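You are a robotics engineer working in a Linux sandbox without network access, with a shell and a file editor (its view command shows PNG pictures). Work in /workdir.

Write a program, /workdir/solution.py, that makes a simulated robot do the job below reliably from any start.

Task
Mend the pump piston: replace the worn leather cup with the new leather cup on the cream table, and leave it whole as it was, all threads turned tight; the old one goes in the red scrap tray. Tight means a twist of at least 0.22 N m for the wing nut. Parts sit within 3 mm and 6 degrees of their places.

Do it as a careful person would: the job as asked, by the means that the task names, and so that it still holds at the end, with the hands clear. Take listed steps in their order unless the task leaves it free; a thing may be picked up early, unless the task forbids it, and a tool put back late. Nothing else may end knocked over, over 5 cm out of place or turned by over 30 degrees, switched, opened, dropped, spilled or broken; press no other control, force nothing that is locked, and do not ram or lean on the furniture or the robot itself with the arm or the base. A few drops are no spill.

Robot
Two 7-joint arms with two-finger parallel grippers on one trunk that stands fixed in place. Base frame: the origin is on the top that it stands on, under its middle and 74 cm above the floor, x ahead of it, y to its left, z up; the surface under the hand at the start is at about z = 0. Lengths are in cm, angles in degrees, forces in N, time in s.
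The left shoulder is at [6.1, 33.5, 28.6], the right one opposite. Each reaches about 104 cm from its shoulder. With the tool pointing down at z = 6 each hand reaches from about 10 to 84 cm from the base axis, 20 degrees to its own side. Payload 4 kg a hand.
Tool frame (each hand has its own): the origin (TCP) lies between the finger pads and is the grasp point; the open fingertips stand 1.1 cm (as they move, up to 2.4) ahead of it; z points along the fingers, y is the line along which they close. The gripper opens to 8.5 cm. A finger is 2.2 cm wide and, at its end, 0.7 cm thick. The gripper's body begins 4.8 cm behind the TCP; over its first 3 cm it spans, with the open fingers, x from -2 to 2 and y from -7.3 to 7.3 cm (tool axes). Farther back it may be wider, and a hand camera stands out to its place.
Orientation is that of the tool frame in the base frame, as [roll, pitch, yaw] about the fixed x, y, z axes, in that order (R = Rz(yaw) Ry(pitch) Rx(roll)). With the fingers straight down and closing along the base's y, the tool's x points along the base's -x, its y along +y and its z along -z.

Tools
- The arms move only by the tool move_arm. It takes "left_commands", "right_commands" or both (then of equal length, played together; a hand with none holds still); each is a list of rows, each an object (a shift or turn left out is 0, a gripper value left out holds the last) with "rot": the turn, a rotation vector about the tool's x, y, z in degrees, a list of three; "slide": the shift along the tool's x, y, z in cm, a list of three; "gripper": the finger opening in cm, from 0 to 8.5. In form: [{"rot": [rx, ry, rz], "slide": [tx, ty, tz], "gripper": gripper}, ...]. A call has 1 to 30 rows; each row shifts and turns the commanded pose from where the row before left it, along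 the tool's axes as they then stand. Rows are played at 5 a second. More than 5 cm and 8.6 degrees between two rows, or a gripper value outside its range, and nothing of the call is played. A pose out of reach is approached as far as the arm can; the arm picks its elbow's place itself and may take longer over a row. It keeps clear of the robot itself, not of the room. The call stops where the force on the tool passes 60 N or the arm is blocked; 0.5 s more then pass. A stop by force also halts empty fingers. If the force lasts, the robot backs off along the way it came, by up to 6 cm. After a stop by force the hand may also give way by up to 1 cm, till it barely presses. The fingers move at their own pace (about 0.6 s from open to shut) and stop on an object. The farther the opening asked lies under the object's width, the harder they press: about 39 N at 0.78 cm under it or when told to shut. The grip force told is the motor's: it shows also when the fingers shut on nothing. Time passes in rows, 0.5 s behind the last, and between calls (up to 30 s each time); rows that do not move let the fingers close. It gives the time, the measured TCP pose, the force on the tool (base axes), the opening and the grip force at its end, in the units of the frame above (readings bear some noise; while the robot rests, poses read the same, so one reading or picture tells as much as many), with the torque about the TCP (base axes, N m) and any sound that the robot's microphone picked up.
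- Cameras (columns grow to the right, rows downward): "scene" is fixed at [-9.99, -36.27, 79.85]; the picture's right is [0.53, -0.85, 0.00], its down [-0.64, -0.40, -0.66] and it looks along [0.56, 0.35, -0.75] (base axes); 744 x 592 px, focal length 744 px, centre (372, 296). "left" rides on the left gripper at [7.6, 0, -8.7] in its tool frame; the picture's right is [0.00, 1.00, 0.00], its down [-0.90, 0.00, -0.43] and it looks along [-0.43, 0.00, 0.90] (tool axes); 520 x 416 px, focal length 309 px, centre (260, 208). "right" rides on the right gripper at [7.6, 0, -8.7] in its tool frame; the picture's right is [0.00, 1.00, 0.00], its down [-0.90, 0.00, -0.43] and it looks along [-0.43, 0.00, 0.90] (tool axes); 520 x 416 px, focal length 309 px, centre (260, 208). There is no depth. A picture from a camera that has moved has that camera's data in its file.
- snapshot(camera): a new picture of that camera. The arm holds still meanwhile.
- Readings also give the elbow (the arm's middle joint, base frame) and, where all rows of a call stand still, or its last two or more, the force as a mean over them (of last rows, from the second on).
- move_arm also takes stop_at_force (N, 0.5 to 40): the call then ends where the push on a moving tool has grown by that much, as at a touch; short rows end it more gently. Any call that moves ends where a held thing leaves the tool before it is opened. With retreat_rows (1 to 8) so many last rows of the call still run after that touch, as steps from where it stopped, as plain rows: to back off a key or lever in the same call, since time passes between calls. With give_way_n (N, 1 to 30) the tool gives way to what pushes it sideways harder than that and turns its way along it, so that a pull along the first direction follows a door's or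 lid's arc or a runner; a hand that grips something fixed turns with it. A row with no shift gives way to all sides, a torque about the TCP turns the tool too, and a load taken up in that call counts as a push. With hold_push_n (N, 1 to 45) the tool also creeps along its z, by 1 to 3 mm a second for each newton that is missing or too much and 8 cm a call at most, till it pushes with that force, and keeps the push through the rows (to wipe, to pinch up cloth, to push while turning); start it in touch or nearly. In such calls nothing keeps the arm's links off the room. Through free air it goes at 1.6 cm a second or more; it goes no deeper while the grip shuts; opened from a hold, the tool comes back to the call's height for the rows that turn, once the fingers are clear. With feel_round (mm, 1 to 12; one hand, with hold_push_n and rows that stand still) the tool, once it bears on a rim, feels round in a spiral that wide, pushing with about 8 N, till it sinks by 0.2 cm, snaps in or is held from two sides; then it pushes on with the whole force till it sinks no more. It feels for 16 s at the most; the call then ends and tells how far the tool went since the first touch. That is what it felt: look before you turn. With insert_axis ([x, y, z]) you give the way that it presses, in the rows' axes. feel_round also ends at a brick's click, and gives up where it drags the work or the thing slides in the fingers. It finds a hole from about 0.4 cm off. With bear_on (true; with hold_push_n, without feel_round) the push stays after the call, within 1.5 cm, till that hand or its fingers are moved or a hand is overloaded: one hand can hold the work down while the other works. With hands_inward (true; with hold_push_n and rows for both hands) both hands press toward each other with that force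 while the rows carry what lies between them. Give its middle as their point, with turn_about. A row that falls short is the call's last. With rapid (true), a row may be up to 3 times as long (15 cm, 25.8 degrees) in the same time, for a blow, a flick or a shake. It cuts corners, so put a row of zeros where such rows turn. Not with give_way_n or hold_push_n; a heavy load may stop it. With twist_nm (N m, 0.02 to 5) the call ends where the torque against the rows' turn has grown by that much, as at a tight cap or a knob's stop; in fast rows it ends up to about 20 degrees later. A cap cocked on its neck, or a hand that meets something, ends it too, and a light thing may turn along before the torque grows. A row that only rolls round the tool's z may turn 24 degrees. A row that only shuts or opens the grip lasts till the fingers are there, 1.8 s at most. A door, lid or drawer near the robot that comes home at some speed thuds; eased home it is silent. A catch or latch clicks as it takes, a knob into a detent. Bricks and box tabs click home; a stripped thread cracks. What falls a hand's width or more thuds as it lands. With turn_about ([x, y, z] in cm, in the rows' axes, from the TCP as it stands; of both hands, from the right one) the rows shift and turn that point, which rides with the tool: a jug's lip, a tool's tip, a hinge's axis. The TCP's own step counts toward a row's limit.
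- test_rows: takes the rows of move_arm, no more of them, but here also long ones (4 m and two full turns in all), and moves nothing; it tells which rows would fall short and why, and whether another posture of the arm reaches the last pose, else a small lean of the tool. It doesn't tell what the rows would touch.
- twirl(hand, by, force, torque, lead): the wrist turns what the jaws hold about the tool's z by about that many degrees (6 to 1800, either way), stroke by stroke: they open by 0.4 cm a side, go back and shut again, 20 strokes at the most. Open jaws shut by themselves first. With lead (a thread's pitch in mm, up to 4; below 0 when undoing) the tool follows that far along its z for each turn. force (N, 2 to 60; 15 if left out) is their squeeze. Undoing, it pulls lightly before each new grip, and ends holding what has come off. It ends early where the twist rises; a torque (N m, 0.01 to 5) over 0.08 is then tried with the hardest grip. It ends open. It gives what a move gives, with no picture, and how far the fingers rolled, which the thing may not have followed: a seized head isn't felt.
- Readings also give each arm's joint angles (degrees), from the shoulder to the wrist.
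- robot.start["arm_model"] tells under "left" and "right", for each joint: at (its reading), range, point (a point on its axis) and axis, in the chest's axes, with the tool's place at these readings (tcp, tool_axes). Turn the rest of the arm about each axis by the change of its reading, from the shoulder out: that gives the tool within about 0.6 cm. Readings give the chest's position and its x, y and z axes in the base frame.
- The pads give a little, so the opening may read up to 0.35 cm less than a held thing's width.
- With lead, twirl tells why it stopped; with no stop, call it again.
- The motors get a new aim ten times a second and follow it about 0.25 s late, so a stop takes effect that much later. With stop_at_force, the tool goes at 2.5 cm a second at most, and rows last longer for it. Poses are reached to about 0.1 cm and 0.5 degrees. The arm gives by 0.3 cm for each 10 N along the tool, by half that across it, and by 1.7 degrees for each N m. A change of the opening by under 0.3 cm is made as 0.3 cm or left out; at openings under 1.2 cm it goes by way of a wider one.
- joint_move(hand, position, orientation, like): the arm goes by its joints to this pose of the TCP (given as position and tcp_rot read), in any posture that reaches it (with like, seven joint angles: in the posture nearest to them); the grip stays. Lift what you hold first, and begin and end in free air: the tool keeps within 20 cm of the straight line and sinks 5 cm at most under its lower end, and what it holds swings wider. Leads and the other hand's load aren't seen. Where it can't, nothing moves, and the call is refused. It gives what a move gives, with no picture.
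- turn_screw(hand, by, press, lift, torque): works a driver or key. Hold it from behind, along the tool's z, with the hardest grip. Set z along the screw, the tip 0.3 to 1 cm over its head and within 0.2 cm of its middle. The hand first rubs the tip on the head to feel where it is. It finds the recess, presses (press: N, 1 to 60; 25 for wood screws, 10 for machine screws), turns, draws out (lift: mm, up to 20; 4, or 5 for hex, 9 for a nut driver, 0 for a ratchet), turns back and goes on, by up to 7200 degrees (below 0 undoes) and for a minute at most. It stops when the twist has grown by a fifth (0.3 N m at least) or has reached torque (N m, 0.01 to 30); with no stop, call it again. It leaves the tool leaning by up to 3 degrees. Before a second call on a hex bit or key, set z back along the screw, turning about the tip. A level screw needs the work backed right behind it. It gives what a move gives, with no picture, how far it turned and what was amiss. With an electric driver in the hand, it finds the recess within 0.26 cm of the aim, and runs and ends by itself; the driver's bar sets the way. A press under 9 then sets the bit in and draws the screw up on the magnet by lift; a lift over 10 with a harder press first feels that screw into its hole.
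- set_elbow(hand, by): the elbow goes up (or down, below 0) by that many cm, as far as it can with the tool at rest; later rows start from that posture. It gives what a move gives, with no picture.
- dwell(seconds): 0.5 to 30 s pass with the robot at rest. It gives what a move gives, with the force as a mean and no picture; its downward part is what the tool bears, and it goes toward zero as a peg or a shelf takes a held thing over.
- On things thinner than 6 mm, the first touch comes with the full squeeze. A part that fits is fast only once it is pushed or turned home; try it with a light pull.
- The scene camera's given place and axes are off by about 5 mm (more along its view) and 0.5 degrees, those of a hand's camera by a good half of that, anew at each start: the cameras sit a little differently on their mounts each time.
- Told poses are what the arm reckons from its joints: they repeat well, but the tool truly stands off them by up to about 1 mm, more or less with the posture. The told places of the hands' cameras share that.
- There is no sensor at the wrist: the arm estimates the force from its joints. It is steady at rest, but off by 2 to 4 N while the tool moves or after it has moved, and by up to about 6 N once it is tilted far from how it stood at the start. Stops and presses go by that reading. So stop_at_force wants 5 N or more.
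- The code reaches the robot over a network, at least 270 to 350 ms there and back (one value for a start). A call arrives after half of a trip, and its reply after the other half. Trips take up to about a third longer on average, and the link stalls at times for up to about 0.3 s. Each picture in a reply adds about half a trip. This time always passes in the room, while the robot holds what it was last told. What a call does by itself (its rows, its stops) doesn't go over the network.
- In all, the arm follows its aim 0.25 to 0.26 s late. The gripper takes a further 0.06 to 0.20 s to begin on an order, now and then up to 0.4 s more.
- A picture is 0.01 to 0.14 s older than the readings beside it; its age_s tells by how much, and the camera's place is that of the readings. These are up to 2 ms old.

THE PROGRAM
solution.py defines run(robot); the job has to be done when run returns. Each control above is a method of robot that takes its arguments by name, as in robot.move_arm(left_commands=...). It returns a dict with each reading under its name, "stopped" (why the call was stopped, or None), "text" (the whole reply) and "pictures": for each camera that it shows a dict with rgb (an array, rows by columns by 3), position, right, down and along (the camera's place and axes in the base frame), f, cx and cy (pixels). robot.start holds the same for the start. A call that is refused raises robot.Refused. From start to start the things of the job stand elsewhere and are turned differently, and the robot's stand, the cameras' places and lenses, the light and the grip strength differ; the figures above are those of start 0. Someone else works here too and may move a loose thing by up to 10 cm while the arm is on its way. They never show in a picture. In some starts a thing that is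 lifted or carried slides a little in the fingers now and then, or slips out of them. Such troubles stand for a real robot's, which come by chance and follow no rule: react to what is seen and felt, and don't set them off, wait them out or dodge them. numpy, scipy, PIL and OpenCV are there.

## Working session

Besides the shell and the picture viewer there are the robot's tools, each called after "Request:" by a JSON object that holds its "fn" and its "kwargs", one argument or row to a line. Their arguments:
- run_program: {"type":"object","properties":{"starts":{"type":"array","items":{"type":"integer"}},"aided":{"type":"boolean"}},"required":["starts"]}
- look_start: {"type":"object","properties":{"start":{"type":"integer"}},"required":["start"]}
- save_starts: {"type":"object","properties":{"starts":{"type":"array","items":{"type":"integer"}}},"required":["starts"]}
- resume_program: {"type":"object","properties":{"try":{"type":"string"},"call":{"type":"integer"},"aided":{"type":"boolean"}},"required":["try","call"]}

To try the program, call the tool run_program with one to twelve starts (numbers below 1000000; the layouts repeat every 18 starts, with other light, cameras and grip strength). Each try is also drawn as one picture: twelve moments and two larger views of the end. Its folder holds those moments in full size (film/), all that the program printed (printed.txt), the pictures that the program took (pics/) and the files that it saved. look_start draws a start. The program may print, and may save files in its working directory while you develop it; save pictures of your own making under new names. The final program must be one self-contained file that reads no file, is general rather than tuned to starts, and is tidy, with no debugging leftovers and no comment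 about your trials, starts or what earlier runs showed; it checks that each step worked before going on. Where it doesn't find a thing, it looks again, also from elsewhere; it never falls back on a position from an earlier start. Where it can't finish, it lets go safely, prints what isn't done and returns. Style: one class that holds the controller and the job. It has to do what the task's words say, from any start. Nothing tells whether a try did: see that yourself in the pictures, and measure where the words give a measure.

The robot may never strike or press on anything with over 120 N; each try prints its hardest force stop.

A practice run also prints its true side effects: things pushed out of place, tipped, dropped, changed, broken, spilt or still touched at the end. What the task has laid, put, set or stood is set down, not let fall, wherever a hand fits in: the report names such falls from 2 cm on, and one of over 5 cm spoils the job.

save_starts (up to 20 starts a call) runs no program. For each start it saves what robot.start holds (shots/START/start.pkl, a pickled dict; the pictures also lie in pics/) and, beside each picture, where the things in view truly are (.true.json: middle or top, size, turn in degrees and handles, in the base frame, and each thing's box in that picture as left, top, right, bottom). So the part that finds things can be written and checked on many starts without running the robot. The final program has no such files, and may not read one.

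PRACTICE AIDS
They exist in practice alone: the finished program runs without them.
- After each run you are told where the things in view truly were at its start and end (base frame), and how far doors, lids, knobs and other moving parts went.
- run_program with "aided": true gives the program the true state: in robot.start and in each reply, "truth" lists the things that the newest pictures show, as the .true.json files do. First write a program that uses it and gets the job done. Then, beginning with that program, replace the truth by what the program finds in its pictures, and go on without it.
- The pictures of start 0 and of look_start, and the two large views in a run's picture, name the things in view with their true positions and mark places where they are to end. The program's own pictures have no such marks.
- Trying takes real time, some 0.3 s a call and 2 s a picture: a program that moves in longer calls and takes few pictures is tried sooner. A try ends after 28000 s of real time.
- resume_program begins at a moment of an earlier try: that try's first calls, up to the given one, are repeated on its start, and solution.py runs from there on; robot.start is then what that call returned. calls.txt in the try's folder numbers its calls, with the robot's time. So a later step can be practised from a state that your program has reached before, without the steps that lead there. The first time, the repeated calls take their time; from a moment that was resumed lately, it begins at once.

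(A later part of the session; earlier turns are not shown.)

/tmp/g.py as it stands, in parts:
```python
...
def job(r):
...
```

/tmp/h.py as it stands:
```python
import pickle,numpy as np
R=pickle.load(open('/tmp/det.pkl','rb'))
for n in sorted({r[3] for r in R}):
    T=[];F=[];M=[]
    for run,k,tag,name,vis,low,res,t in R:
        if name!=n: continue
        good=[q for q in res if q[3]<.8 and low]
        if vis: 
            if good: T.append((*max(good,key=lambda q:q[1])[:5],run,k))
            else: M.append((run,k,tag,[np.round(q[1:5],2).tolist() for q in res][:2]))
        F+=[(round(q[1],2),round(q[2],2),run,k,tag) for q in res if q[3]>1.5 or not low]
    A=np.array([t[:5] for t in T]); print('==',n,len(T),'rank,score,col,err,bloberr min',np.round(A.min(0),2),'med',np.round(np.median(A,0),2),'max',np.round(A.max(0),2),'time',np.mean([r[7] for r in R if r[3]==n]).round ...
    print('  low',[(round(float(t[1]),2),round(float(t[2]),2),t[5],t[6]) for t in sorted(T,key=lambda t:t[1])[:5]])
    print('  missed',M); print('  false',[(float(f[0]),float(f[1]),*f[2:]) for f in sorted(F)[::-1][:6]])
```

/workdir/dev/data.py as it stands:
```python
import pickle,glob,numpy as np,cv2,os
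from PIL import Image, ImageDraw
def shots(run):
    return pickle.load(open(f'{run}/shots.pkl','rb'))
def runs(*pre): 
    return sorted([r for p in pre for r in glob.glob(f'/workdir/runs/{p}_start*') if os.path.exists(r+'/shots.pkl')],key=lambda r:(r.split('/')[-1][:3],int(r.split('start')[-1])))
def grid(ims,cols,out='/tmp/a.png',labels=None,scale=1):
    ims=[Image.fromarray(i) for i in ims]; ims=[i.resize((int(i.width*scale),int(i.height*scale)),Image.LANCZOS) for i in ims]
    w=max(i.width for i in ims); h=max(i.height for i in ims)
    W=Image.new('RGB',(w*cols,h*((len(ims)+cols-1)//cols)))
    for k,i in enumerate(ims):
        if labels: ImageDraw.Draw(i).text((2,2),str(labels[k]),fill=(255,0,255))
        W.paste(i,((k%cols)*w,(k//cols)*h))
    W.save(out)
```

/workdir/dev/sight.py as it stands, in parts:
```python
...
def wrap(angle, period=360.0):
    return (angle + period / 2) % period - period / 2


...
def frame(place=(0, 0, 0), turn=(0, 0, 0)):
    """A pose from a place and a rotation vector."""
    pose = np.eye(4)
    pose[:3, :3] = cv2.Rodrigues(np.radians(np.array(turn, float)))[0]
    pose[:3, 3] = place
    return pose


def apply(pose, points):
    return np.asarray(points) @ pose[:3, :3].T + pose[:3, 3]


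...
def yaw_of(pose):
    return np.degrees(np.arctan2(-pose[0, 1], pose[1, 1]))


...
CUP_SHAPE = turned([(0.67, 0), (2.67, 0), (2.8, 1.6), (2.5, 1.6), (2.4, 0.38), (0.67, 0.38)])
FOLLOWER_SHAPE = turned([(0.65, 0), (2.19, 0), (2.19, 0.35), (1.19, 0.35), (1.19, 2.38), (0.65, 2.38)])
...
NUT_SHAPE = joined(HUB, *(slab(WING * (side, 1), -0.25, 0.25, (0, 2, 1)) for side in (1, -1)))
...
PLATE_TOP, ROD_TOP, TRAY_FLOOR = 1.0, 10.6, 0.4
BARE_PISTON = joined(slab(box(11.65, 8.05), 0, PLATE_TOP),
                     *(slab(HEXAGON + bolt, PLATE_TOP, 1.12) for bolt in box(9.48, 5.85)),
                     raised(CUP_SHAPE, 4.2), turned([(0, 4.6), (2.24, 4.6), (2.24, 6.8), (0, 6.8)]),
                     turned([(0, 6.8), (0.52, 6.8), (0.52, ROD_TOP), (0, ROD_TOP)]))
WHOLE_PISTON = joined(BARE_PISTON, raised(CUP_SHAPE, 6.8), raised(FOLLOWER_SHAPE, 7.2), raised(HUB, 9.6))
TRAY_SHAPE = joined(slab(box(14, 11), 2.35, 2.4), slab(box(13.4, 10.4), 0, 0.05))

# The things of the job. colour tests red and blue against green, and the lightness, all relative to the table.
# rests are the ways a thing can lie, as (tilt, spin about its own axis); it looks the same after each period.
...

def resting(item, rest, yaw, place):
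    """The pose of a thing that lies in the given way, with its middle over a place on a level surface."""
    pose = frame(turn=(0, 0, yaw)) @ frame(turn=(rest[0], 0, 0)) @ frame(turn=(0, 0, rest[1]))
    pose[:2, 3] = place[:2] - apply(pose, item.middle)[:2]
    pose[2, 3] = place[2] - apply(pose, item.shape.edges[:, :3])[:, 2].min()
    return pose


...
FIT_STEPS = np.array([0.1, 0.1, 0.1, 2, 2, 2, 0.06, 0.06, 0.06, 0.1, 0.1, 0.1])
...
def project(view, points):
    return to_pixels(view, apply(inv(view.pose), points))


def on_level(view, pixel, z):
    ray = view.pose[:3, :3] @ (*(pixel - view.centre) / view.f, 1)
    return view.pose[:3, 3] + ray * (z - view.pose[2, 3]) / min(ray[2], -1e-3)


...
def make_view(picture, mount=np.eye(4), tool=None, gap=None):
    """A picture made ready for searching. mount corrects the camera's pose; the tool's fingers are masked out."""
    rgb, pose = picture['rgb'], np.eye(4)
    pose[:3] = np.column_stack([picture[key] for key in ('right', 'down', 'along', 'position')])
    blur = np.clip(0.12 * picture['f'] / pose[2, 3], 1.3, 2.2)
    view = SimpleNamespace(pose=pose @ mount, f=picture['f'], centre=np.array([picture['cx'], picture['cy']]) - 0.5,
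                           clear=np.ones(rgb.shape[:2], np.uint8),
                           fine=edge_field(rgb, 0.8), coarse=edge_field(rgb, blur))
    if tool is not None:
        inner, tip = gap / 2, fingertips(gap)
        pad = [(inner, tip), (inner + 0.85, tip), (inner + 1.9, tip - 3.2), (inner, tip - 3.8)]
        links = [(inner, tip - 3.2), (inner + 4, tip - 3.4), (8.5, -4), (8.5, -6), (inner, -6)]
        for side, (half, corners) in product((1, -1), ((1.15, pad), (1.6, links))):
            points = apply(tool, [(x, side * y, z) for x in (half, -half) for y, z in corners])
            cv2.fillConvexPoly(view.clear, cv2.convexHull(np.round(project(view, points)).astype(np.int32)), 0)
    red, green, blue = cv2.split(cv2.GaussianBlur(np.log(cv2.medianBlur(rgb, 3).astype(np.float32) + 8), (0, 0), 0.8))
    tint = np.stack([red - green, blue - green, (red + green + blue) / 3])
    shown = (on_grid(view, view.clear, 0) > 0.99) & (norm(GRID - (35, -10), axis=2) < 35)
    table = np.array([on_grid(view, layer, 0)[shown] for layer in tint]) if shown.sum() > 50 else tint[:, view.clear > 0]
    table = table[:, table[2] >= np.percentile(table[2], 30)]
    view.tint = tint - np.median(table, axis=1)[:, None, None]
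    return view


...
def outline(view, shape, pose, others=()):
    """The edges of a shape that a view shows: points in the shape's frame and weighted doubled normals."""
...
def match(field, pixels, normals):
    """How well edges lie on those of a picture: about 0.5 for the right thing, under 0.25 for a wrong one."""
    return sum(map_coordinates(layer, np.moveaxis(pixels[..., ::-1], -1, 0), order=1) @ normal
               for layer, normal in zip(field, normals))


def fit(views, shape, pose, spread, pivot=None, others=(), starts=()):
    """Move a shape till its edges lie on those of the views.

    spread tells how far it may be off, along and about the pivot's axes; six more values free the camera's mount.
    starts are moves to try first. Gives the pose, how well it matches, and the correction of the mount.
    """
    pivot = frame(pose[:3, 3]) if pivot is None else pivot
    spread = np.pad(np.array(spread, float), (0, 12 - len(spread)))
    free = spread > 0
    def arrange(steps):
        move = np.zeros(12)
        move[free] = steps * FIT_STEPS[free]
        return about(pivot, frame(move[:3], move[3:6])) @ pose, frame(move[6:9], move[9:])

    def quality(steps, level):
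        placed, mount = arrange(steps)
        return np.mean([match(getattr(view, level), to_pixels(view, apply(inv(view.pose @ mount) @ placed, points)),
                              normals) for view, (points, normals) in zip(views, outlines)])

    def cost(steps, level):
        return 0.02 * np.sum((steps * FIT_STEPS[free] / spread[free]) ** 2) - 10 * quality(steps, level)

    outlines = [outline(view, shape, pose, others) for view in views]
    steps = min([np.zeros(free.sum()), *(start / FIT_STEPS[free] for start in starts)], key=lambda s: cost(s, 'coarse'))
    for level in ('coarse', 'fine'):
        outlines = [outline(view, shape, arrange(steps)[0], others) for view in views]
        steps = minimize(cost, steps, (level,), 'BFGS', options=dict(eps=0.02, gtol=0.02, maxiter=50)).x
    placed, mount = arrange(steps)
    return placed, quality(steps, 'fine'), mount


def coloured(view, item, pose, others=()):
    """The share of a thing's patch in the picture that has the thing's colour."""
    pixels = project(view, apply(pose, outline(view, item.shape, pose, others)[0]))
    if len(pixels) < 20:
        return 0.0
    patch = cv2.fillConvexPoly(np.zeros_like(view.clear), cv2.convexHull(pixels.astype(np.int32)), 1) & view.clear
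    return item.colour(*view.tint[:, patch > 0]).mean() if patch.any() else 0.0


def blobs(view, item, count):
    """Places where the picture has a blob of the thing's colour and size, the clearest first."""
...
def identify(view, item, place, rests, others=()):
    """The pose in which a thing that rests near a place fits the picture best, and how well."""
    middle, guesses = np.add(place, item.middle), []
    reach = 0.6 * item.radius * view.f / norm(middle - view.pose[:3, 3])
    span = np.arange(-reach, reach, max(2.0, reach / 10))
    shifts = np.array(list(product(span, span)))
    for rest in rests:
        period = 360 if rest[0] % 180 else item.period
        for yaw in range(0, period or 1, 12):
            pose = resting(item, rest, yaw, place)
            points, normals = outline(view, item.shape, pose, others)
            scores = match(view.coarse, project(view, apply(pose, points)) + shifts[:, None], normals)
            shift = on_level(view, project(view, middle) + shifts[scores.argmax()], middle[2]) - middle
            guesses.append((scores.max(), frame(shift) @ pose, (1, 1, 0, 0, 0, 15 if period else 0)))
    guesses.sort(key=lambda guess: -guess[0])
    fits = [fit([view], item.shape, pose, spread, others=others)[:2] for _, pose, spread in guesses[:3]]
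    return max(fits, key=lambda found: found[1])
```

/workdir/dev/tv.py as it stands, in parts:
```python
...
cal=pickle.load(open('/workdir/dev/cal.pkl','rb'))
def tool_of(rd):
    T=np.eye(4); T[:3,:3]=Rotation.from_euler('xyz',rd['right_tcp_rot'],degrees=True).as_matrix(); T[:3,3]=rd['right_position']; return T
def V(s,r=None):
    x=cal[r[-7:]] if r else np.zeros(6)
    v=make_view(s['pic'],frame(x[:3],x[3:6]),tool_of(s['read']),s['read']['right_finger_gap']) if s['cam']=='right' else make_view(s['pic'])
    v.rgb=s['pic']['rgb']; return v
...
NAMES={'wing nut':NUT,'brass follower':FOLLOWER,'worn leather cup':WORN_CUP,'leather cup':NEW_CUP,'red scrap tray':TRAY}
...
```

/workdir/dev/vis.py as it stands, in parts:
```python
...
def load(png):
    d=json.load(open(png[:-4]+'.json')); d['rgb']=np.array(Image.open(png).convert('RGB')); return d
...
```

View /tmp/a.png

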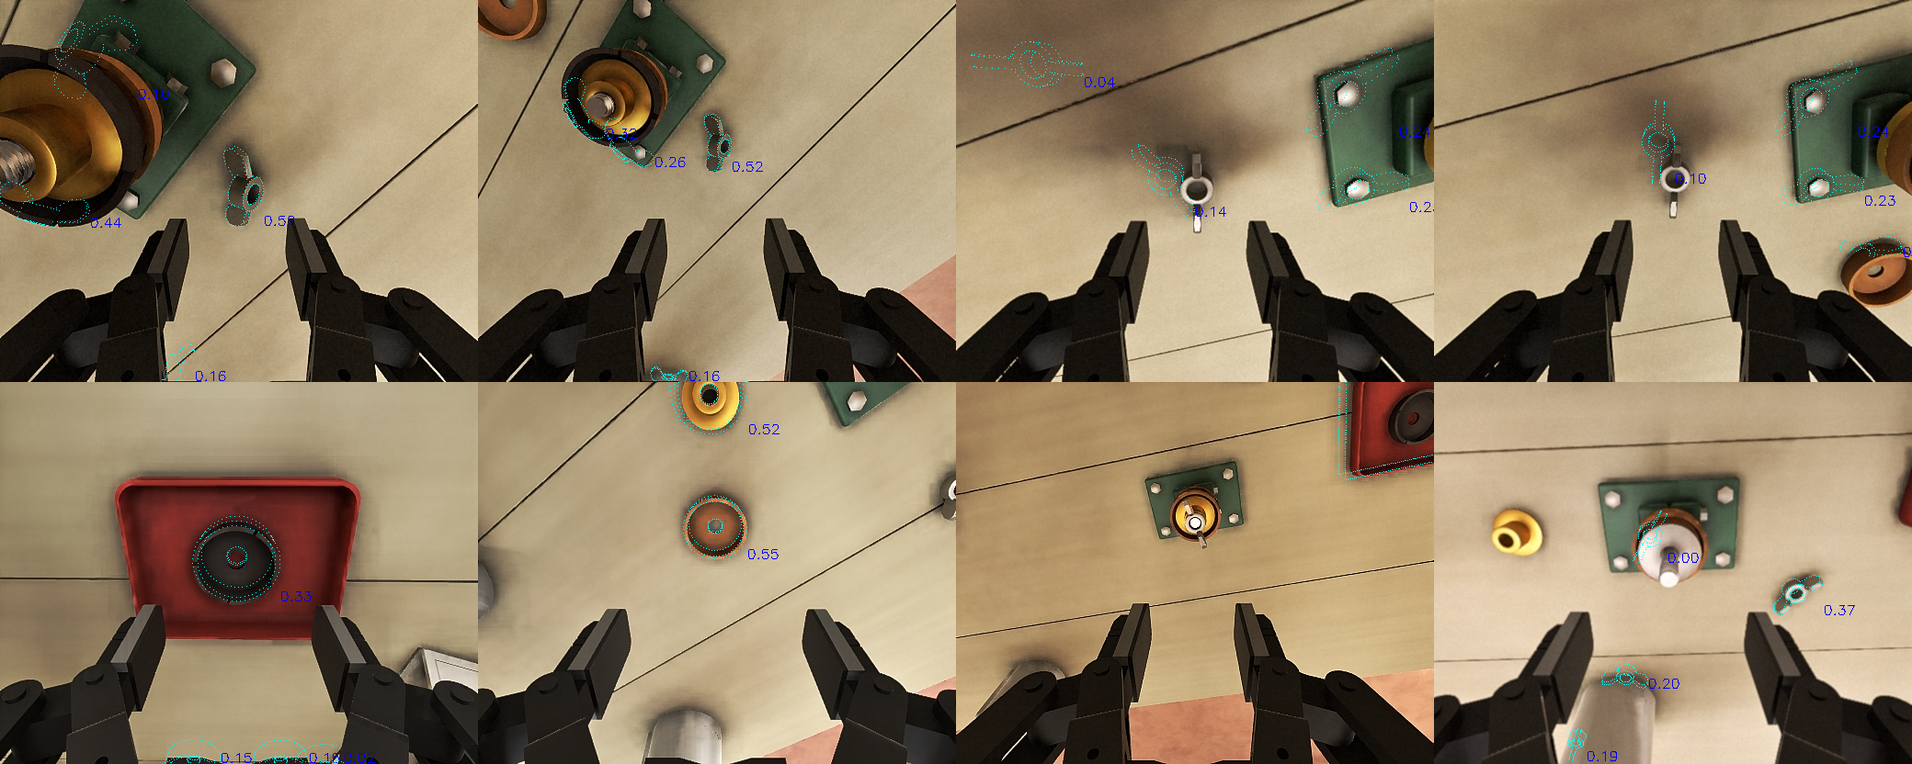

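```bash
cd /workdir && python - <<'E'
s=open('dev/sight.py').read()
a=s.index("# The things of the job."); b=s.index("def resting(")
s=s[:a]+'''# Colours, from a picture's tint: red and blue against green and the lightness, all relative to the table,
# and the local contrast

def is_table(red, blue, light, detail):
    return (red > -0.08) & (red < 0.16) & (blue > -0.16) & (blue < 0.06) & (light > -0.7)


def is_green(red, blue, light, detail):
    return (red < -0.14) & (light < -0.3)


def is_red(red, blue, light, detail):
    return (red > 0.6) & (blue > -0.15)


def is_tan(red, blue, light, detail):
    return (red > 0.2) & (red < 0.75) & (blue < -0.05) & (red + blue > -0.22)


def is_black(red, blue, light, detail):
    return (abs(red) < 0.25) & (light < -0.7)


def is_brass(red, blue, light, detail):
    return (blue < -0.25) & (red + blue < -0.12)


def is_steel(red, blue, light, detail):
    return (abs(red) < 0.16) & (blue > 0.03 + light / 6) & (detail > 0.25)


# The things of the job. rests are the ways a thing can lie, as (tilt, spin about its own axis); a flat one looks
# the same after each period of turning. seat is the height of its foot on the piston. The jaws come at it open by
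# wide, are told to shut to squeeze and then read width; tips is the height of the fingertips over its foot.

def thing(name, shape, colour, radius, height, period=0, rests=((0, 0),), **handling):
    return SimpleNamespace(name=name, shape=shape, colour=colour, radius=radius, period=period, rests=rests,
                           height=height, middle=np.array([0, 0, height / 2]), **handling)


CUP = dict(radius=2.8, height=1.6, rests=((0, 0), (180, 0)), seat=6.8, wide=7.6, squeeze=4.8, width=5.2, tips=0.16)
PISTON = thing('piston', WHOLE_PISTON, is_green, 6.5, 2.0, period=180)
TRAY = thing('scrap tray', TRAY_SHAPE, is_red, 7.0, 2.4, period=180)
NEW_CUP = thing('new cup', CUP_SHAPE, is_tan, **CUP)
WORN_CUP = thing('worn cup', CUP_SHAPE, is_black, **CUP)
FOLLOWER = thing('follower', FOLLOWER_SHAPE, is_brass, 2.2, 2.38, rests=((0, 0), (116, 0), (180, 0)),
                 seat=7.2, wide=5.0, squeeze=0.0, width=2.37, tips=1.37)
NUT = thing('wing nut', NUT_SHAPE, is_steel, 2.65, 2.1, period=180, rests=((0, 0), (129, 0), (90, 22), (90, -22)),
            seat=9.6, wide=4.5, squeeze=0.0, width=2.05, tips=0.24)


'''+s[b:]
s=s.replace("""    view.tint = tint - np.median(table, axis=1)[:, None, None]
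""","""    detail = cv2.morphologyEx(tint[2], cv2.MORPH_GRADIENT, np.ones((9, 9), np.uint8))
    view.tint = np.concatenate([tint - np.median(table, axis=1)[:, None, None], [detail]])
""")
s=s.replace("""            scores = match(view.coarse, project(view, apply(pose, points)) + shifts[:, None], normals)
            shift = on_level(view, project(view, middle) + shifts[scores.argmax()], middle[2]) - middle
            guesses.append((scores.max(), frame(shift) @ pose, (1, 1, 0, 0, 0, 15 if period else 0)))
""","""            scores = match(view.coarse, project(view, apply(pose, points)) + shifts[:, None], normals)
            for best in np.argsort(-scores)[:1 if period else 4]:
                shift = on_level(view, project(view, middle) + shifts[best], middle[2]) - middle
                guesses.append((scores[best], frame(shift) @ pose, (1, 1, 0, 0, 0, 15 if period else 0)))
""").replace("in guesses[:3]]","in guesses[:4]]")
s=s.replace("        for side, (half, corners) in product","        palm = [(-inner, -4.7), (inner, -4.7), (0, -6)]\n        for side, (half, corners) in product").replace("((1.15, pad), (1.6, links))","((1.15, pad), (1.6, links), (2.0, palm))")
open('dev/sight.py','w').write(s)
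E
time OMP_NUM_THREADS=1 python /tmp/g.py; python /tmp/h.py
cat > /tmp/ih.py <<'E'
import sys; sys.path.insert(0,'dev')
from tv import *
GRIP={'wing nut':2.62,'brass follower':3.75,'worn leather cup':2.15,'leather cup':2.25}
R={}
for r in runs('011','012'):
    x=cal[r[-7:]]
    for k,s in enumerate(shots(r)):
        n=s['held']
        if not n or s['cam']!='right' or s['tag'].split()[0] not in('raised','above','aimed','lifted','carried'): continue
        item=NAMES[n]; v=V(s,r); tool=tool_of(s['read']); gap=s['read']['right_finger_gap']; tt=s['truth'][n]
        held=frame([0,0,GRIP[n]],[0,180,0])
        sq=np.diag([1,min(1,(gap+.05)/5.6),1,1]) if 'cup' in n else np.eye(4)
        pose=tool@sq@held; pivot=tool@frame(apply(held,item.middle)); t0=time.time()
        g=np.array(list(product(np.arange(-.9,1,.15),[0],np.arange(-.6,.7,.3),np.arange(-15,16,5))))
        if item is NUT: g=np.c_[g,0*g[:,0]]
        p,sc,_=fit([v],item.shape,pose,(.2,.05,.1,0,1.5,4 if item is NUT else 0),pivot,starts=g)
        h=inv(sq)@inv(tool)@p; m=apply(h,item.middle); tm=apply(inv(tool),np.array(tt['centre'])+[x[6],x[7],0])
        R.setdefault(n,[]).append((*apply(h,[0,0,0])[:2],m[2]-GRIP[n]+item.middle[2],np.degrees(np.arcsin(h[0,2])),sc,coloured(v,item,p),*(m-tm),tt['tilt'],time.time()-t0,r[-7:],s['tag']))
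np.set_printoptions(suppress=True,linewidth=200,precision=2)
for n,L in R.items():
    A=np.array([l[:-2] for l in L]); print(n,len(A),'x y dz pitch score col ex ey ez tilt t'); print(' mean',A.mean(0),'\n std',A.std(0),'\n min',A.min(0),'\n max',A.max(0))
    for l in L:
        if abs(l[3])>2.5 or abs(l[2])>.15 or abs(l[6])>.2 or l[4]<.36: print('   ',np.array(l[:-2]),l[-2:])
E
time python /tmp/ih.py
```

```text
== brass follower 49 rank,score,col,err,bloberr min [0.   0.58 0.62 0.01 0.1 ] med [0.   0.65 0.92 0.08 0.5 ] max [0.   0.69 0.97 0.18 1.17] time 0.26
  low [(0.58, 0.74, '_start8', 41), (0.6, 0.84, 'start12', 39), (0.6, 0.83, '_start2', 42), (0.6, 0.93, '_start0', 39), (0.62, 0.95, '_start8', 42)]
  missed []
  false [(0.33, 0.13, '_start8', 28, 'bare'), (0.31, 0.12, '_start3', 58, 'end'), (0.29, 0.35, '_start1', 58, 'end'), (0.29, 0.35, '_start1', 58, 'end'), (0.29, 0.25, 'start13', 0, 'survey'), (0.29, 0.0, '_start7', 0, 'survey')]
== leather cup 53 rank,score,col,err,bloberr min [0.   0.52 0.83 0.03 0.1 ] med [0.   0.6  0.92 0.09 0.51] max [0.   0.72 0.95 0.3  1.04] time 0.29
  low [(0.52, 0.9, '_start9', 0), (0.52, 0.89, '_start4', 0), (0.53, 0.88, '_start5', 0), (0.54, 0.9, '_start6', 0), (0.54, 0.91, '_start9', 29)]
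  missed [('_start8', 30, 'low leather cup', [[0.72, 0.93, 1.64, 1.41]])]
  false [(0.72, 0.93, '_start8', 30, 'low leather cup'), (0.36, 0.04, '_start4', 29, 'high leather cup'), (0.31, 0.05, '_start0', 28, 'bare'), (0.26, 0.53, '_start1', 58, 'end'), (0.26, 0.53, '_start1', 58, 'end'), (0.25, 0.38, '_start4', 0, 'survey')]
== red scrap tray 11 rank,score,col,err,bloberr min [0.   0.45 0.7  0.1  0.5 ] med [0.   0.51 0.9  0.31 2.5 ] max [0.   0.6  0.94 0.43 4.3 ] time 0.47
  low [(0.45, 0.89, '_start9', 0), (0.47, 0.91, '_start4', 0), (0.5, 0.74, '_start0', 58), (0.5, 0.7, 'start13', 58), (0.51, 0.92, '_start0', 0)]
  missed [('_start4', 62, 'end', [[0.47, 0.65, 0.94, 4.0]]), ('_start9', 57, 'end', [[0.25, 0.68, 1.46, 4.12]])]
  false [(0.22, 0.32, '_start5', 59, 'end'), (0.07, 0.06, '_start3', 58, 'end')]
== wing nut 56 rank,score,col,err,bloberr min [0.   0.37 0.82 0.01 0.  ] med [0.   0.5  0.96 0.09 0.5 ] max [1.   0.61 1.   0.18 1.12] time 0.96
  low [(0.37, 0.86, 'start12', 28), (0.39, 0.82, 'start13', 28), (0.4, 0.94, '_start2', 28), (0.43, 1.0, '_start9', 28), (0.43, 0.99, '_start0', 28)]
  missed []
  false [(0.36, 0.66, '_start6', 17, 'low wing nut'), (0.32, 0.77, '_start6', 16, 'high wing nut'), (0.31, 0.25, 'start11', 15, 'laid wing nut'), (0.3, 0.5, '_start4', 0, 'survey'), (0.3, 0.24, 'start10', 64, 'low wing nut'), (0.29, 0.26, 'start11', 52, 'low wing nut')]
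== worn leather cup 19 rank,score,col,err,bloberr min [0.   0.55 0.64 0.   0.1 ] med [0.   0.58 0.85 0.11 1.  ] max [0.   0.64 0.92 0.21 1.6 ] time 0.41
  low [(0.55, 0.85, '_start0', 27), (0.55, 0.7, '_start0', 58), (0.56, 0.66, 'start13', 58), (0.56, 0.69, '_start7', 57), (0.56, 0.87, '_start9', 27)]
  missed []
  false [(0.61, 0.07, '_start7', 28, 'bare'), (0.54, 0.08, '_start4', 28, 'bare'), (0.53, 0.06, '_start9', 0, 'survey'), (0.51, 0.05, '_start4', 0, 'survey'), (0.38, 0.11, '_start1', 28, 'bare'), (0.3, 0.14, '_start9', 28, 'bare')]
wing nut 67 x y dz pitch score col ex ey ez tilt t
 mean [-0.07  0.    0.07  0.76  0.5   0.7  -0.05 -0.01  0.03  0.22  0.14] 
 std [0.09 0.07 0.06 1.08 0.08 0.09 0.05 0.06 0.07 0.42 0.03] 
 min [-0.27 -0.16 -0.07 -3.04  0.25  0.48 -0.18 -0.26 -0.11  0.    0.07] 
 max [0.1  0.17 0.2  3.02 0.62 0.87 0.07 0.09 0.17 1.   0.19]
    [-0.09  0.04  0.16 -0.48  0.47  0.79 -0.07  0.05  0.03  1.    0.16] ('start12', 'raised wing nut')
    [-0.08 -0.1   0.06  0.69  0.27  0.67  0.02 -0.23 -0.11  0.    0.12] ('start12', 'above wing nut')
    [-0.09  0.02  0.16 -0.09  0.48  0.66  0.01 -0.04  0.04  0.    0.13] ('start12', 'aimed wing nut')
    [-0.19  0.09  0.2   1.35  0.51  0.78 -0.17  0.03  0.16  0.    0.17] ('_start0', 'lifted wing nut')
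    [-0.06 -0.    0.16  1.23  0.57  0.72 -0.05  0.03  0.16  0.    0.19] ('_start0', 'carried wing nut')
    [ 0.04  0.04  0.18 -0.6   0.5   0.79 -0.01 -0.05  0.08  0.    0.14] ('_start0', 'raised wing nut')
    [-0.08  0.09  0.18 -1.6   0.51  0.67 -0.1   0.06  0.16  1.    0.12] ('_start0', 'aimed wing nut')
    [-0.04 -0.03  0.15  0.92  0.51  0.69 -0.02  0.03  0.05  1.    0.11] ('_start2', 'above wing nut')
    [ 0.03  0.05  0.1  -3.04  0.48  0.66 -0.05 -0.01 -0.04  0.    0.11] ('_start2', 'aimed wing nut')
    [-0.04 -0.05 -0.01  1.32  0.26  0.72  0.01 -0.26 -0.01  0.    0.13] ('_start3', 'carried wing nut')
    [-0.06 -0.08 -0.01  0.69  0.25  0.63 -0.1  -0.01  0.05  0.    0.12] ('_start6', 'lifted wing nut')
    [-0.12 -0.09  0.07 -0.12  0.27  0.69 -0.09 -0.02  0.12  0.    0.09] ('_start9', 'lifted wing nut')
    [-0.24 -0.01 -0.07  0.24  0.26  0.63  0.02 -0.05 -0.09  0.    0.11] ('_start9', 'carried wing nut')
    [-0.21 -0.01  0.04  3.02  0.53  0.58 -0.07 -0.02  0.03  0.    0.13] ('start13', 'carried wing nut')
brass follower 65 x y dz pitch score col ex ey ez tilt t
 mean [-0.04  0.02  0.03 -0.42  0.63  0.92 -0.03 -0.01  0.02  0.37  0.11] 
 std [0.08 0.07 0.06 0.56 0.03 0.04 0.04 0.04 0.06 0.48 0.02] 
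 min [-0.26 -0.13 -0.09 -1.49  0.57  0.79 -0.15 -0.09 -0.07  0.    0.06] 
 max [0.17 0.13 0.19 1.02 0.7  0.98 0.06 0.08 0.16 1.   0.15]
    [-0.05 -0.01  0.19 -0.56  0.59  0.95 -0.09 -0.02  0.15  1.    0.13] ('_start0', 'above brass follower')
worn leather cup 26 x y dz pitch score col ex ey ez tilt t
 mean [ 0.01  0.01  0.03 -0.87  0.55  0.94  0.02  0.   -0.03  0.81  0.12] 
 std [0.08 0.06 0.13 1.52 0.04 0.01 0.05 0.04 0.11 0.88 0.02] 
 min [-0.15 -0.11 -0.33 -5.59  0.44  0.91 -0.07 -0.09 -0.24  0.    0.08] 
 max [0.18 0.09 0.24 1.34 0.6  0.95 0.12 0.07 0.23 3.   0.16]
    [ 0.11  0.06  0.01 -5.59  0.44  0.95 -0.04  0.01 -0.09  1.    0.08] ('start12', 'lifted worn leather cup')
    [-0.01  0.06  0.24 -0.89  0.55  0.94 -0.04  0.02  0.23  2.    0.12] ('_start0', 'lifted worn leather cup')
    [-0.05  0.09  0.18 -1.17  0.56  0.92 -0.04  0.02  0.14  2.    0.11] ('_start0', 'carried worn leather cup')
    [ 0.15  0.09 -0.08 -3.75  0.48  0.95  0.09  0.01 -0.24  0.    0.11] ('_start1', 'lifted worn leather cup')
    [ 0.08 -0.09  0.16 -0.66  0.59  0.93 -0.04  0.04  0.08  1.    0.13] ('_start5', 'carried worn leather cup')
    [-0.01  0.07 -0.21 -0.13  0.49  0.94  0.06  0.07 -0.23  0.    0.13] ('_start8', 'lifted worn leather cup')
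    [ 0.01  0.01 -0.24 -0.34  0.5   0.91  0.05  0.02 -0.23  0.    0.09] ('_start8', 'carried worn leather cup')
    [-0.03 -0.04 -0.33  1.34  0.55  0.92  0.    0.03 -0.04  3.    0.14] ('start11', 'carried worn leather cup')
    [ 0.11  0.04 -0.05 -3.23  0.49  0.92  0.08 -0.01 -0.16  0.    0.11] ('start13', 'carried worn leather cup')
leather cup 39 x y dz pitch score col ex ey ez tilt t
 mean [ 0.02  0.02  0.06 -0.16  0.62  0.94  0.   -0.01 -0.02  0.18  0.12] 
 std [0.1  0.08 0.11 1.06 0.04 0.02 0.06 0.04 0.09 0.38 0.02] 
 min [-0.21 -0.14 -0.16 -4.48  0.45  0.86 -0.1  -0.12 -0.18  0.    0.07] 
 max [0.21 0.19 0.28 0.75 0.68 0.97 0.11 0.06 0.21 1.   0.17]
    [-0.09  0.06  0.23  0.75  0.67  0.95 -0.1  -0.12  0.12  0.    0.13] ('start12', 'raised leather cup')
    [-0.01  0.06  0.28  0.19  0.66  0.94 -0.07 -0.03  0.06  1.    0.07] ('start12', 'above leather cup')
    [-0.02  0.09  0.22  0.7   0.65  0.94 -0.1   0.06  0.07  0.    0.14] ('start12', 'aimed leather cup')
    [ 0.05 -0.04  0.2   0.08  0.61  0.94  0.02 -0.01  0.05  0.    0.15] ('_start0', 'raised leather cup')
    [ 0.09  0.04  0.21  0.19  0.63  0.93 -0.04 -0.04  0.21  0.    0.13] ('_start0', 'above leather cup')
    [-0.01  0.01  0.23  0.2   0.62  0.93 -0.09  0.03  0.19  0.    0.14] ('_start0', 'aimed leather cup')
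    [ 0.21  0.08 -0.16 -0.24  0.66  0.93  0.11  0.03 -0.12  0.    0.17] ('_start1', 'raised leather cup')
    [ 0.16  0.08 -0.15 -0.38  0.61  0.94  0.1  -0.01 -0.15  1.    0.12] ('_start1', 'aimed leather cup')
    [ 0.   -0.14  0.17  0.23  0.65  0.95 -0.03  0.01  0.07  1.    0.16] ('_start4', 'above leather cup')
    [-0.05 -0.13  0.17  0.4   0.65  0.94 -0.06 -0.07  0.05  0.    0.14] ('_start4', 'aimed leather cup')
    [-0.11 -0.09 -0.01 -4.29  0.45  0.86  0.02  0.01 -0.1   0.    0.13] ('_start9', 'raised leather cup')
    [-0.11 -0.14 -0.01 -4.48  0.49  0.94 -0.03 -0.09 -0.08  0.    0.13] ('start11', 'raised leather cup')
real	1m32.941s
user	2m54.005s
sys	0m0.660s

real	0m33.793s
user	0m32.907s
sys	0m0.532s
```

```bash
cd /workdir && python - <<'E'
s=open('dev/sight.py').read()
a=s.index("    outlines = [outline(view, shape, pose, others) for view in views]"); b=s.index("def coloured(")
s=s[:a]+'''    outlines = [outline(view, shape, pose, others) for view in views]
    results = []
    for steps in sorted(np.array(starts) / FIT_STEPS[free], key=lambda s: cost(s, 'coarse'))[:4]:
        for level in ('coarse', 'fine'):
            outlines = [outline(view, shape, arrange(steps)[0], others) for view in views]
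            steps = minimize(cost, steps, (level,), 'BFGS', options=dict(eps=0.02, gtol=0.02, maxiter=50)).x
        results.append((cost(steps, 'fine'), quality(steps, 'fine'), *arrange(steps)))
    _, score, placed, mount = min(results, key=lambda result: result[0])
    return placed, score, mount


'''+s[b:]
s=s.replace("others=(), starts=()):","others=(), starts=((0,),)):")
open('dev/sight.py','w').write(s)
s=open('/tmp/ih.py').read()
s=s.replace("[0],np.arange(-.6","[-.15,0,.15],np.arange(-.6").replace("(.2,.05,.1,0,1.5,","(.2,.1,.1,0,1.5,").replace("abs(l[2])>.15 or ","")
open('/tmp/ih.py','w').write(s)
E
cat > /tmp/rod.py <<'E'
import sys; sys.path.insert(0,'dev')
from tv import *
np.set_printoptions(suppress=True,linewidth=200,precision=2)
R={}
for r in runs('011','012'):
    sh=shots(r); i=int(r.split('start')[-1]); st=pickle.load(open(f'shots/{i}/start.pkl','rb')); v=make_view(st['pictures']['scene']); t0=time.time()
    p0=max([identify(v,PISTON,np.array([*b,0]),PISTON.rests) for b in blobs(v,PISTON,4)],key=lambda f:f[1])[0]
    ss=[s for s in sh if s['tag'] in('survey','piston')]; vs=[V(s) for s in ss]
    p1,s1=identify(vs[0],PISTON,p0[:3,3],PISTON.rests)
    p2,s2,mount=fit(vs,WHOLE_PISTON,p1,(1,1,0,0,0,3,.3,.3,.3,.4,.4,.4)); t=sh[0]['truth']['wing nut']; x=cal[r[-7:]]
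    print(r[-7:],round(s1,2),round(s2,2),p2[:2,3]-t['centre'][:2],x[6:8],mount[:3,3],x[:3],round(time.time()-t0,1),flush=True)
    for s in sh:
        q={'piston':[(NUT,1)],'stack brass follower':[(NUT,0),(FOLLOWER,1)],'stack worn leather cup':[(FOLLOWER,0),(WORN_CUP,1),(NEW_CUP,0)],'bare':[(WORN_CUP,0),(NEW_CUP,0)],'fitted leather cup':[(NEW_CUP,1),(FOLLOWER,0)],'fitted brass follower':[(FOLLOWER,1),(NUT,0)],'done':[(NUT,1)]}.get(s['tag'])
        if not q: continue
        v=make_view(s['pic'],mount,tool_of(s['read']),s['read']['right_finger_gap'])
        for item,there in q:
            zs=np.arange(0,ROD_TOP-item.seat+.2,.2)
            st=list(product(zs,range(0,180,6))) if item.period else zs[:,None]
            oth=[(BARE_PISTON,p2)]
            p,sc,_=fit([v],item.shape,p2@frame((0,0,item.seat)),(0,0,3,0,0,360 if item.period else 0),others=oth,starts=st)
            tt=s['truth'][[k for k in NAMES if NAMES[k] is item][0]]
            R.setdefault((item.name,there),[]).append((sc,coloured(v,item,p,oth),p[2,3]-item.seat,p[2,3]+item.middle[2]-tt['centre'][2],wrap(yaw_of(p)-tt['yaw'],180) if item.period else 0))
for k,L in sorted(R.items()):
    A=np.array(L); print(k,len(A),'score col dz zerr yawerr min',A.min(0),'med',np.median(A,0),'max',A.max(0))
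E
(OMP_NUM_THREADS=1 python /tmp/ih.py > /tmp/ih.txt &); OMP_NUM_THREADS=1 python /tmp/rod.py; sleep 20; cat /tmp/ih.txt
```

```text
start10 0.48 0.51 [ 0.06 -0.01] [ 0.06 -0.02] [ 0.06 -0.11 -0.1 ] [ 0.05 -0.1  -0.14] 4.9
start12 0.46 0.5 [0.1  0.09] [0.1  0.09] [ 0.19 -0.06  0.38] [ 0.18 -0.05  0.41] 4.8
_start0 0.5 0.51 [ 0.01 -0.05] [ 0.02 -0.05] [-0.15 -0.13  0.03] [-0.13 -0.14  0.03] 5.0
_start1 0.45 0.49 [ 0.06 -0.08] [ 0.05 -0.08] [ 0.19 -0.38 -0.38] [ 0.17 -0.37 -0.42] 5.1
_start2 0.47 0.49 [-0.01  0.03] [-0.01  0.03] [ 0.03 -0.06 -0.49] [ 0.01 -0.04 -0.5 ] 5.3
_start3 0.48 0.52 [ 0.04 -0.14] [ 0.04 -0.15] [-0.03  0.27 -0.13] [-0.04  0.32 -0.12] 4.8
_start4 0.46 0.49 [-0.02  0.06] [-0.02  0.06] [ 0.03  0.18 -0.1 ] [ 0.01  0.23 -0.06] 4.8
_start5 0.41 0.51 [0.09 0.06] [0.09 0.06] [ 0.06 -0.2   0.6 ] [ 0.06 -0.17  0.63] 5.1
_start6 0.48 0.52 [ 0.   -0.11] [-0.   -0.11] [0.04 0.19 0.03] [0.02 0.24 0.05] 4.8
_start7 0.47 0.5 [0.05 0.04] [0.04 0.04] [ 0.   -0.32 -0.3 ] [ 0.02 -0.23 -0.3 ] 4.3
_start8 0.48 0.51 [-0.02 -0.12] [-0.02 -0.12] [-0.1   0.05 -0.02] [-0.11  0.08 -0.01] 4.9
_start9 0.47 0.51 [-0.06 -0.14] [-0.07 -0.14] [ 0.11 -0.01 -0.3 ] [ 0.08  0.04 -0.32] 5.0
start11 0.48 0.51 [-0.08  0.04] [-0.08  0.04] [ 0.33  0.22 -0.22] [ 0.3   0.27 -0.16] 4.9
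start13 0.46 0.5 [-0.03 -0.06] [-0.03 -0.07] [-0.04 -0.24  0.46] [ 0.03 -0.23  0.44] 4.7
('follower', 0) 26 score col dz zerr yawerr min [ 0.2   0.   -0.36  6.83  0.  ] med [ 0.26  0.   -0.13  7.06  0.  ] max [0.35 0.04 0.05 7.24 0.  ]
('follower', 1) 26 score col dz zerr yawerr min [ 0.57  0.79 -0.15 -0.16  0.  ] med [0.65 0.83 0.06 0.05 0.  ] max [0.67 0.86 0.17 0.16 0.  ]
('new cup', 0) 26 score col dz zerr yawerr min [ 0.3   0.01 -2.68  4.12  0.  ] med [ 0.52  0.1  -0.31  6.49  0.  ] max [ 0.64  0.29 -0.01  6.79  0.  ]
('new cup', 1) 13 score col dz zerr yawerr min [ 0.49  0.88 -0.17 -0.17  0.  ] med [ 0.61  0.89 -0.06 -0.06  0.  ] max [0.66 0.9  0.06 0.06 0.  ]
('wing nut', 0) 26 score col dz zerr yawerr min [  0.09   0.06  -0.86   8.69 -83.06] med [  0.15   0.21   0.1    9.65 -49.46] max [ 0.19  0.44  0.26  9.81 55.4 ]
('wing nut', 1) 55 score col dz zerr yawerr min [  0.18   0.36  -0.05  -0.06 -89.36] med [0.5  0.69 0.01 0.06 0.02] max [ 0.56  0.79  0.83  0.88 66.83]
('worn cup', 0) 13 score col dz zerr yawerr min [ 0.3   0.06 -2.68  3.72  0.  ] med [ 0.32  0.09 -0.77  5.63  0.  ] max [ 0.53  0.15 -0.46  5.94  0.  ]
('worn cup', 1) 13 score col dz zerr yawerr min [ 0.43  0.87 -0.17 -0.17  0.  ] med [ 0.61  0.89 -0.07 -0.07  0.  ] max [ 0.64  0.9  -0.01 -0.01  0.  ]
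wing nut 67 x y dz pitch score col ex ey ez tilt t
 mean [-0.07  0.    0.06  0.8   0.5   0.7  -0.04 -0.01  0.02  0.22  0.5 ] 
 std [0.09 0.07 0.06 1.06 0.07 0.09 0.05 0.05 0.07 0.42 0.05] 
 min [-0.26 -0.16 -0.09 -3.29  0.24  0.48 -0.15 -0.23 -0.13  0.    0.37] 
 max [0.11 0.17 0.2  2.97 0.63 0.87 0.1  0.09 0.2  1.   0.6 ]
    [-0.21  0.02  0.11  2.97  0.49  0.76 -0.15 -0.04  0.13  1.    0.54] ('start12', 'lifted wing nut')
    [-0.13 -0.1   0.12  0.96  0.27  0.68 -0.03 -0.23 -0.05  0.    0.53] ('start12', 'above wing nut')
    [ 0.03  0.05  0.11 -3.29  0.48  0.66 -0.05 -0.01 -0.03  0.    0.45] ('_start2', 'aimed wing nut')
    [-0.07 -0.08 -0.    0.69  0.24  0.63 -0.11 -0.01  0.06  0.    0.48] ('_start6', 'lifted wing nut')
    [-0.11 -0.1   0.06 -0.11  0.27  0.69 -0.08 -0.02  0.11  0.    0.53] ('_start9', 'lifted wing nut')
    [-0.23 -0.01 -0.09  0.12  0.26  0.63  0.03 -0.05 -0.11  0.    0.48] ('_start9', 'carried wing nut')
    [-0.2  -0.01  0.04  2.84  0.53  0.58 -0.06 -0.02  0.03  0.    0.51] ('start13', 'carried wing nut')
brass follower 65 x y dz pitch score col ex ey ez tilt t
 mean [-0.04  0.02  0.03 -0.39  0.63  0.92 -0.03 -0.01  0.01  0.37  0.42] 
 std [0.08 0.07 0.06 0.55 0.03 0.04 0.05 0.04 0.06 0.48 0.05] 
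 min [-0.25 -0.13 -0.09 -1.45  0.57  0.78 -0.15 -0.09 -0.07  0.    0.28] 
 max [0.17 0.13 0.19 1.04 0.7  0.98 0.07 0.08 0.16 1.   0.53]
worn leather cup 26 x y dz pitch score col ex ey ez tilt t
 mean [ 0.01  0.01  0.04 -0.42  0.56  0.93  0.02  0.   -0.02  0.81  0.44] 
 std [0.07 0.06 0.13 0.96 0.03 0.01 0.05 0.04 0.1  0.88 0.06] 
 min [-0.14 -0.11 -0.33 -2.54  0.49  0.91 -0.07 -0.09 -0.23  0.    0.31] 
 max [0.16 0.1  0.24 1.32 0.61 0.95 0.13 0.07 0.23 3.   0.57]
    [-0.02  0.1  -0.05 -2.54  0.53  0.95  0.04 -0.05 -0.13  2.    0.48] ('_start3', 'lifted worn leather cup')
leather cup 39 x y dz pitch score col ex ey ez tilt t
 mean [ 0.02  0.02  0.06  0.06  0.63  0.94  0.   -0.01 -0.02  0.18  0.44] 
 std [0.1  0.08 0.11 0.4  0.02 0.02 0.06 0.04 0.09 0.38 0.07] 
 min [-0.2  -0.14 -0.16 -0.96  0.59  0.85 -0.11 -0.11 -0.18  0.    0.31] 
 max [0.21 0.2  0.27 0.9  0.68 0.97 0.11 0.06 0.22 1.   0.68]
```

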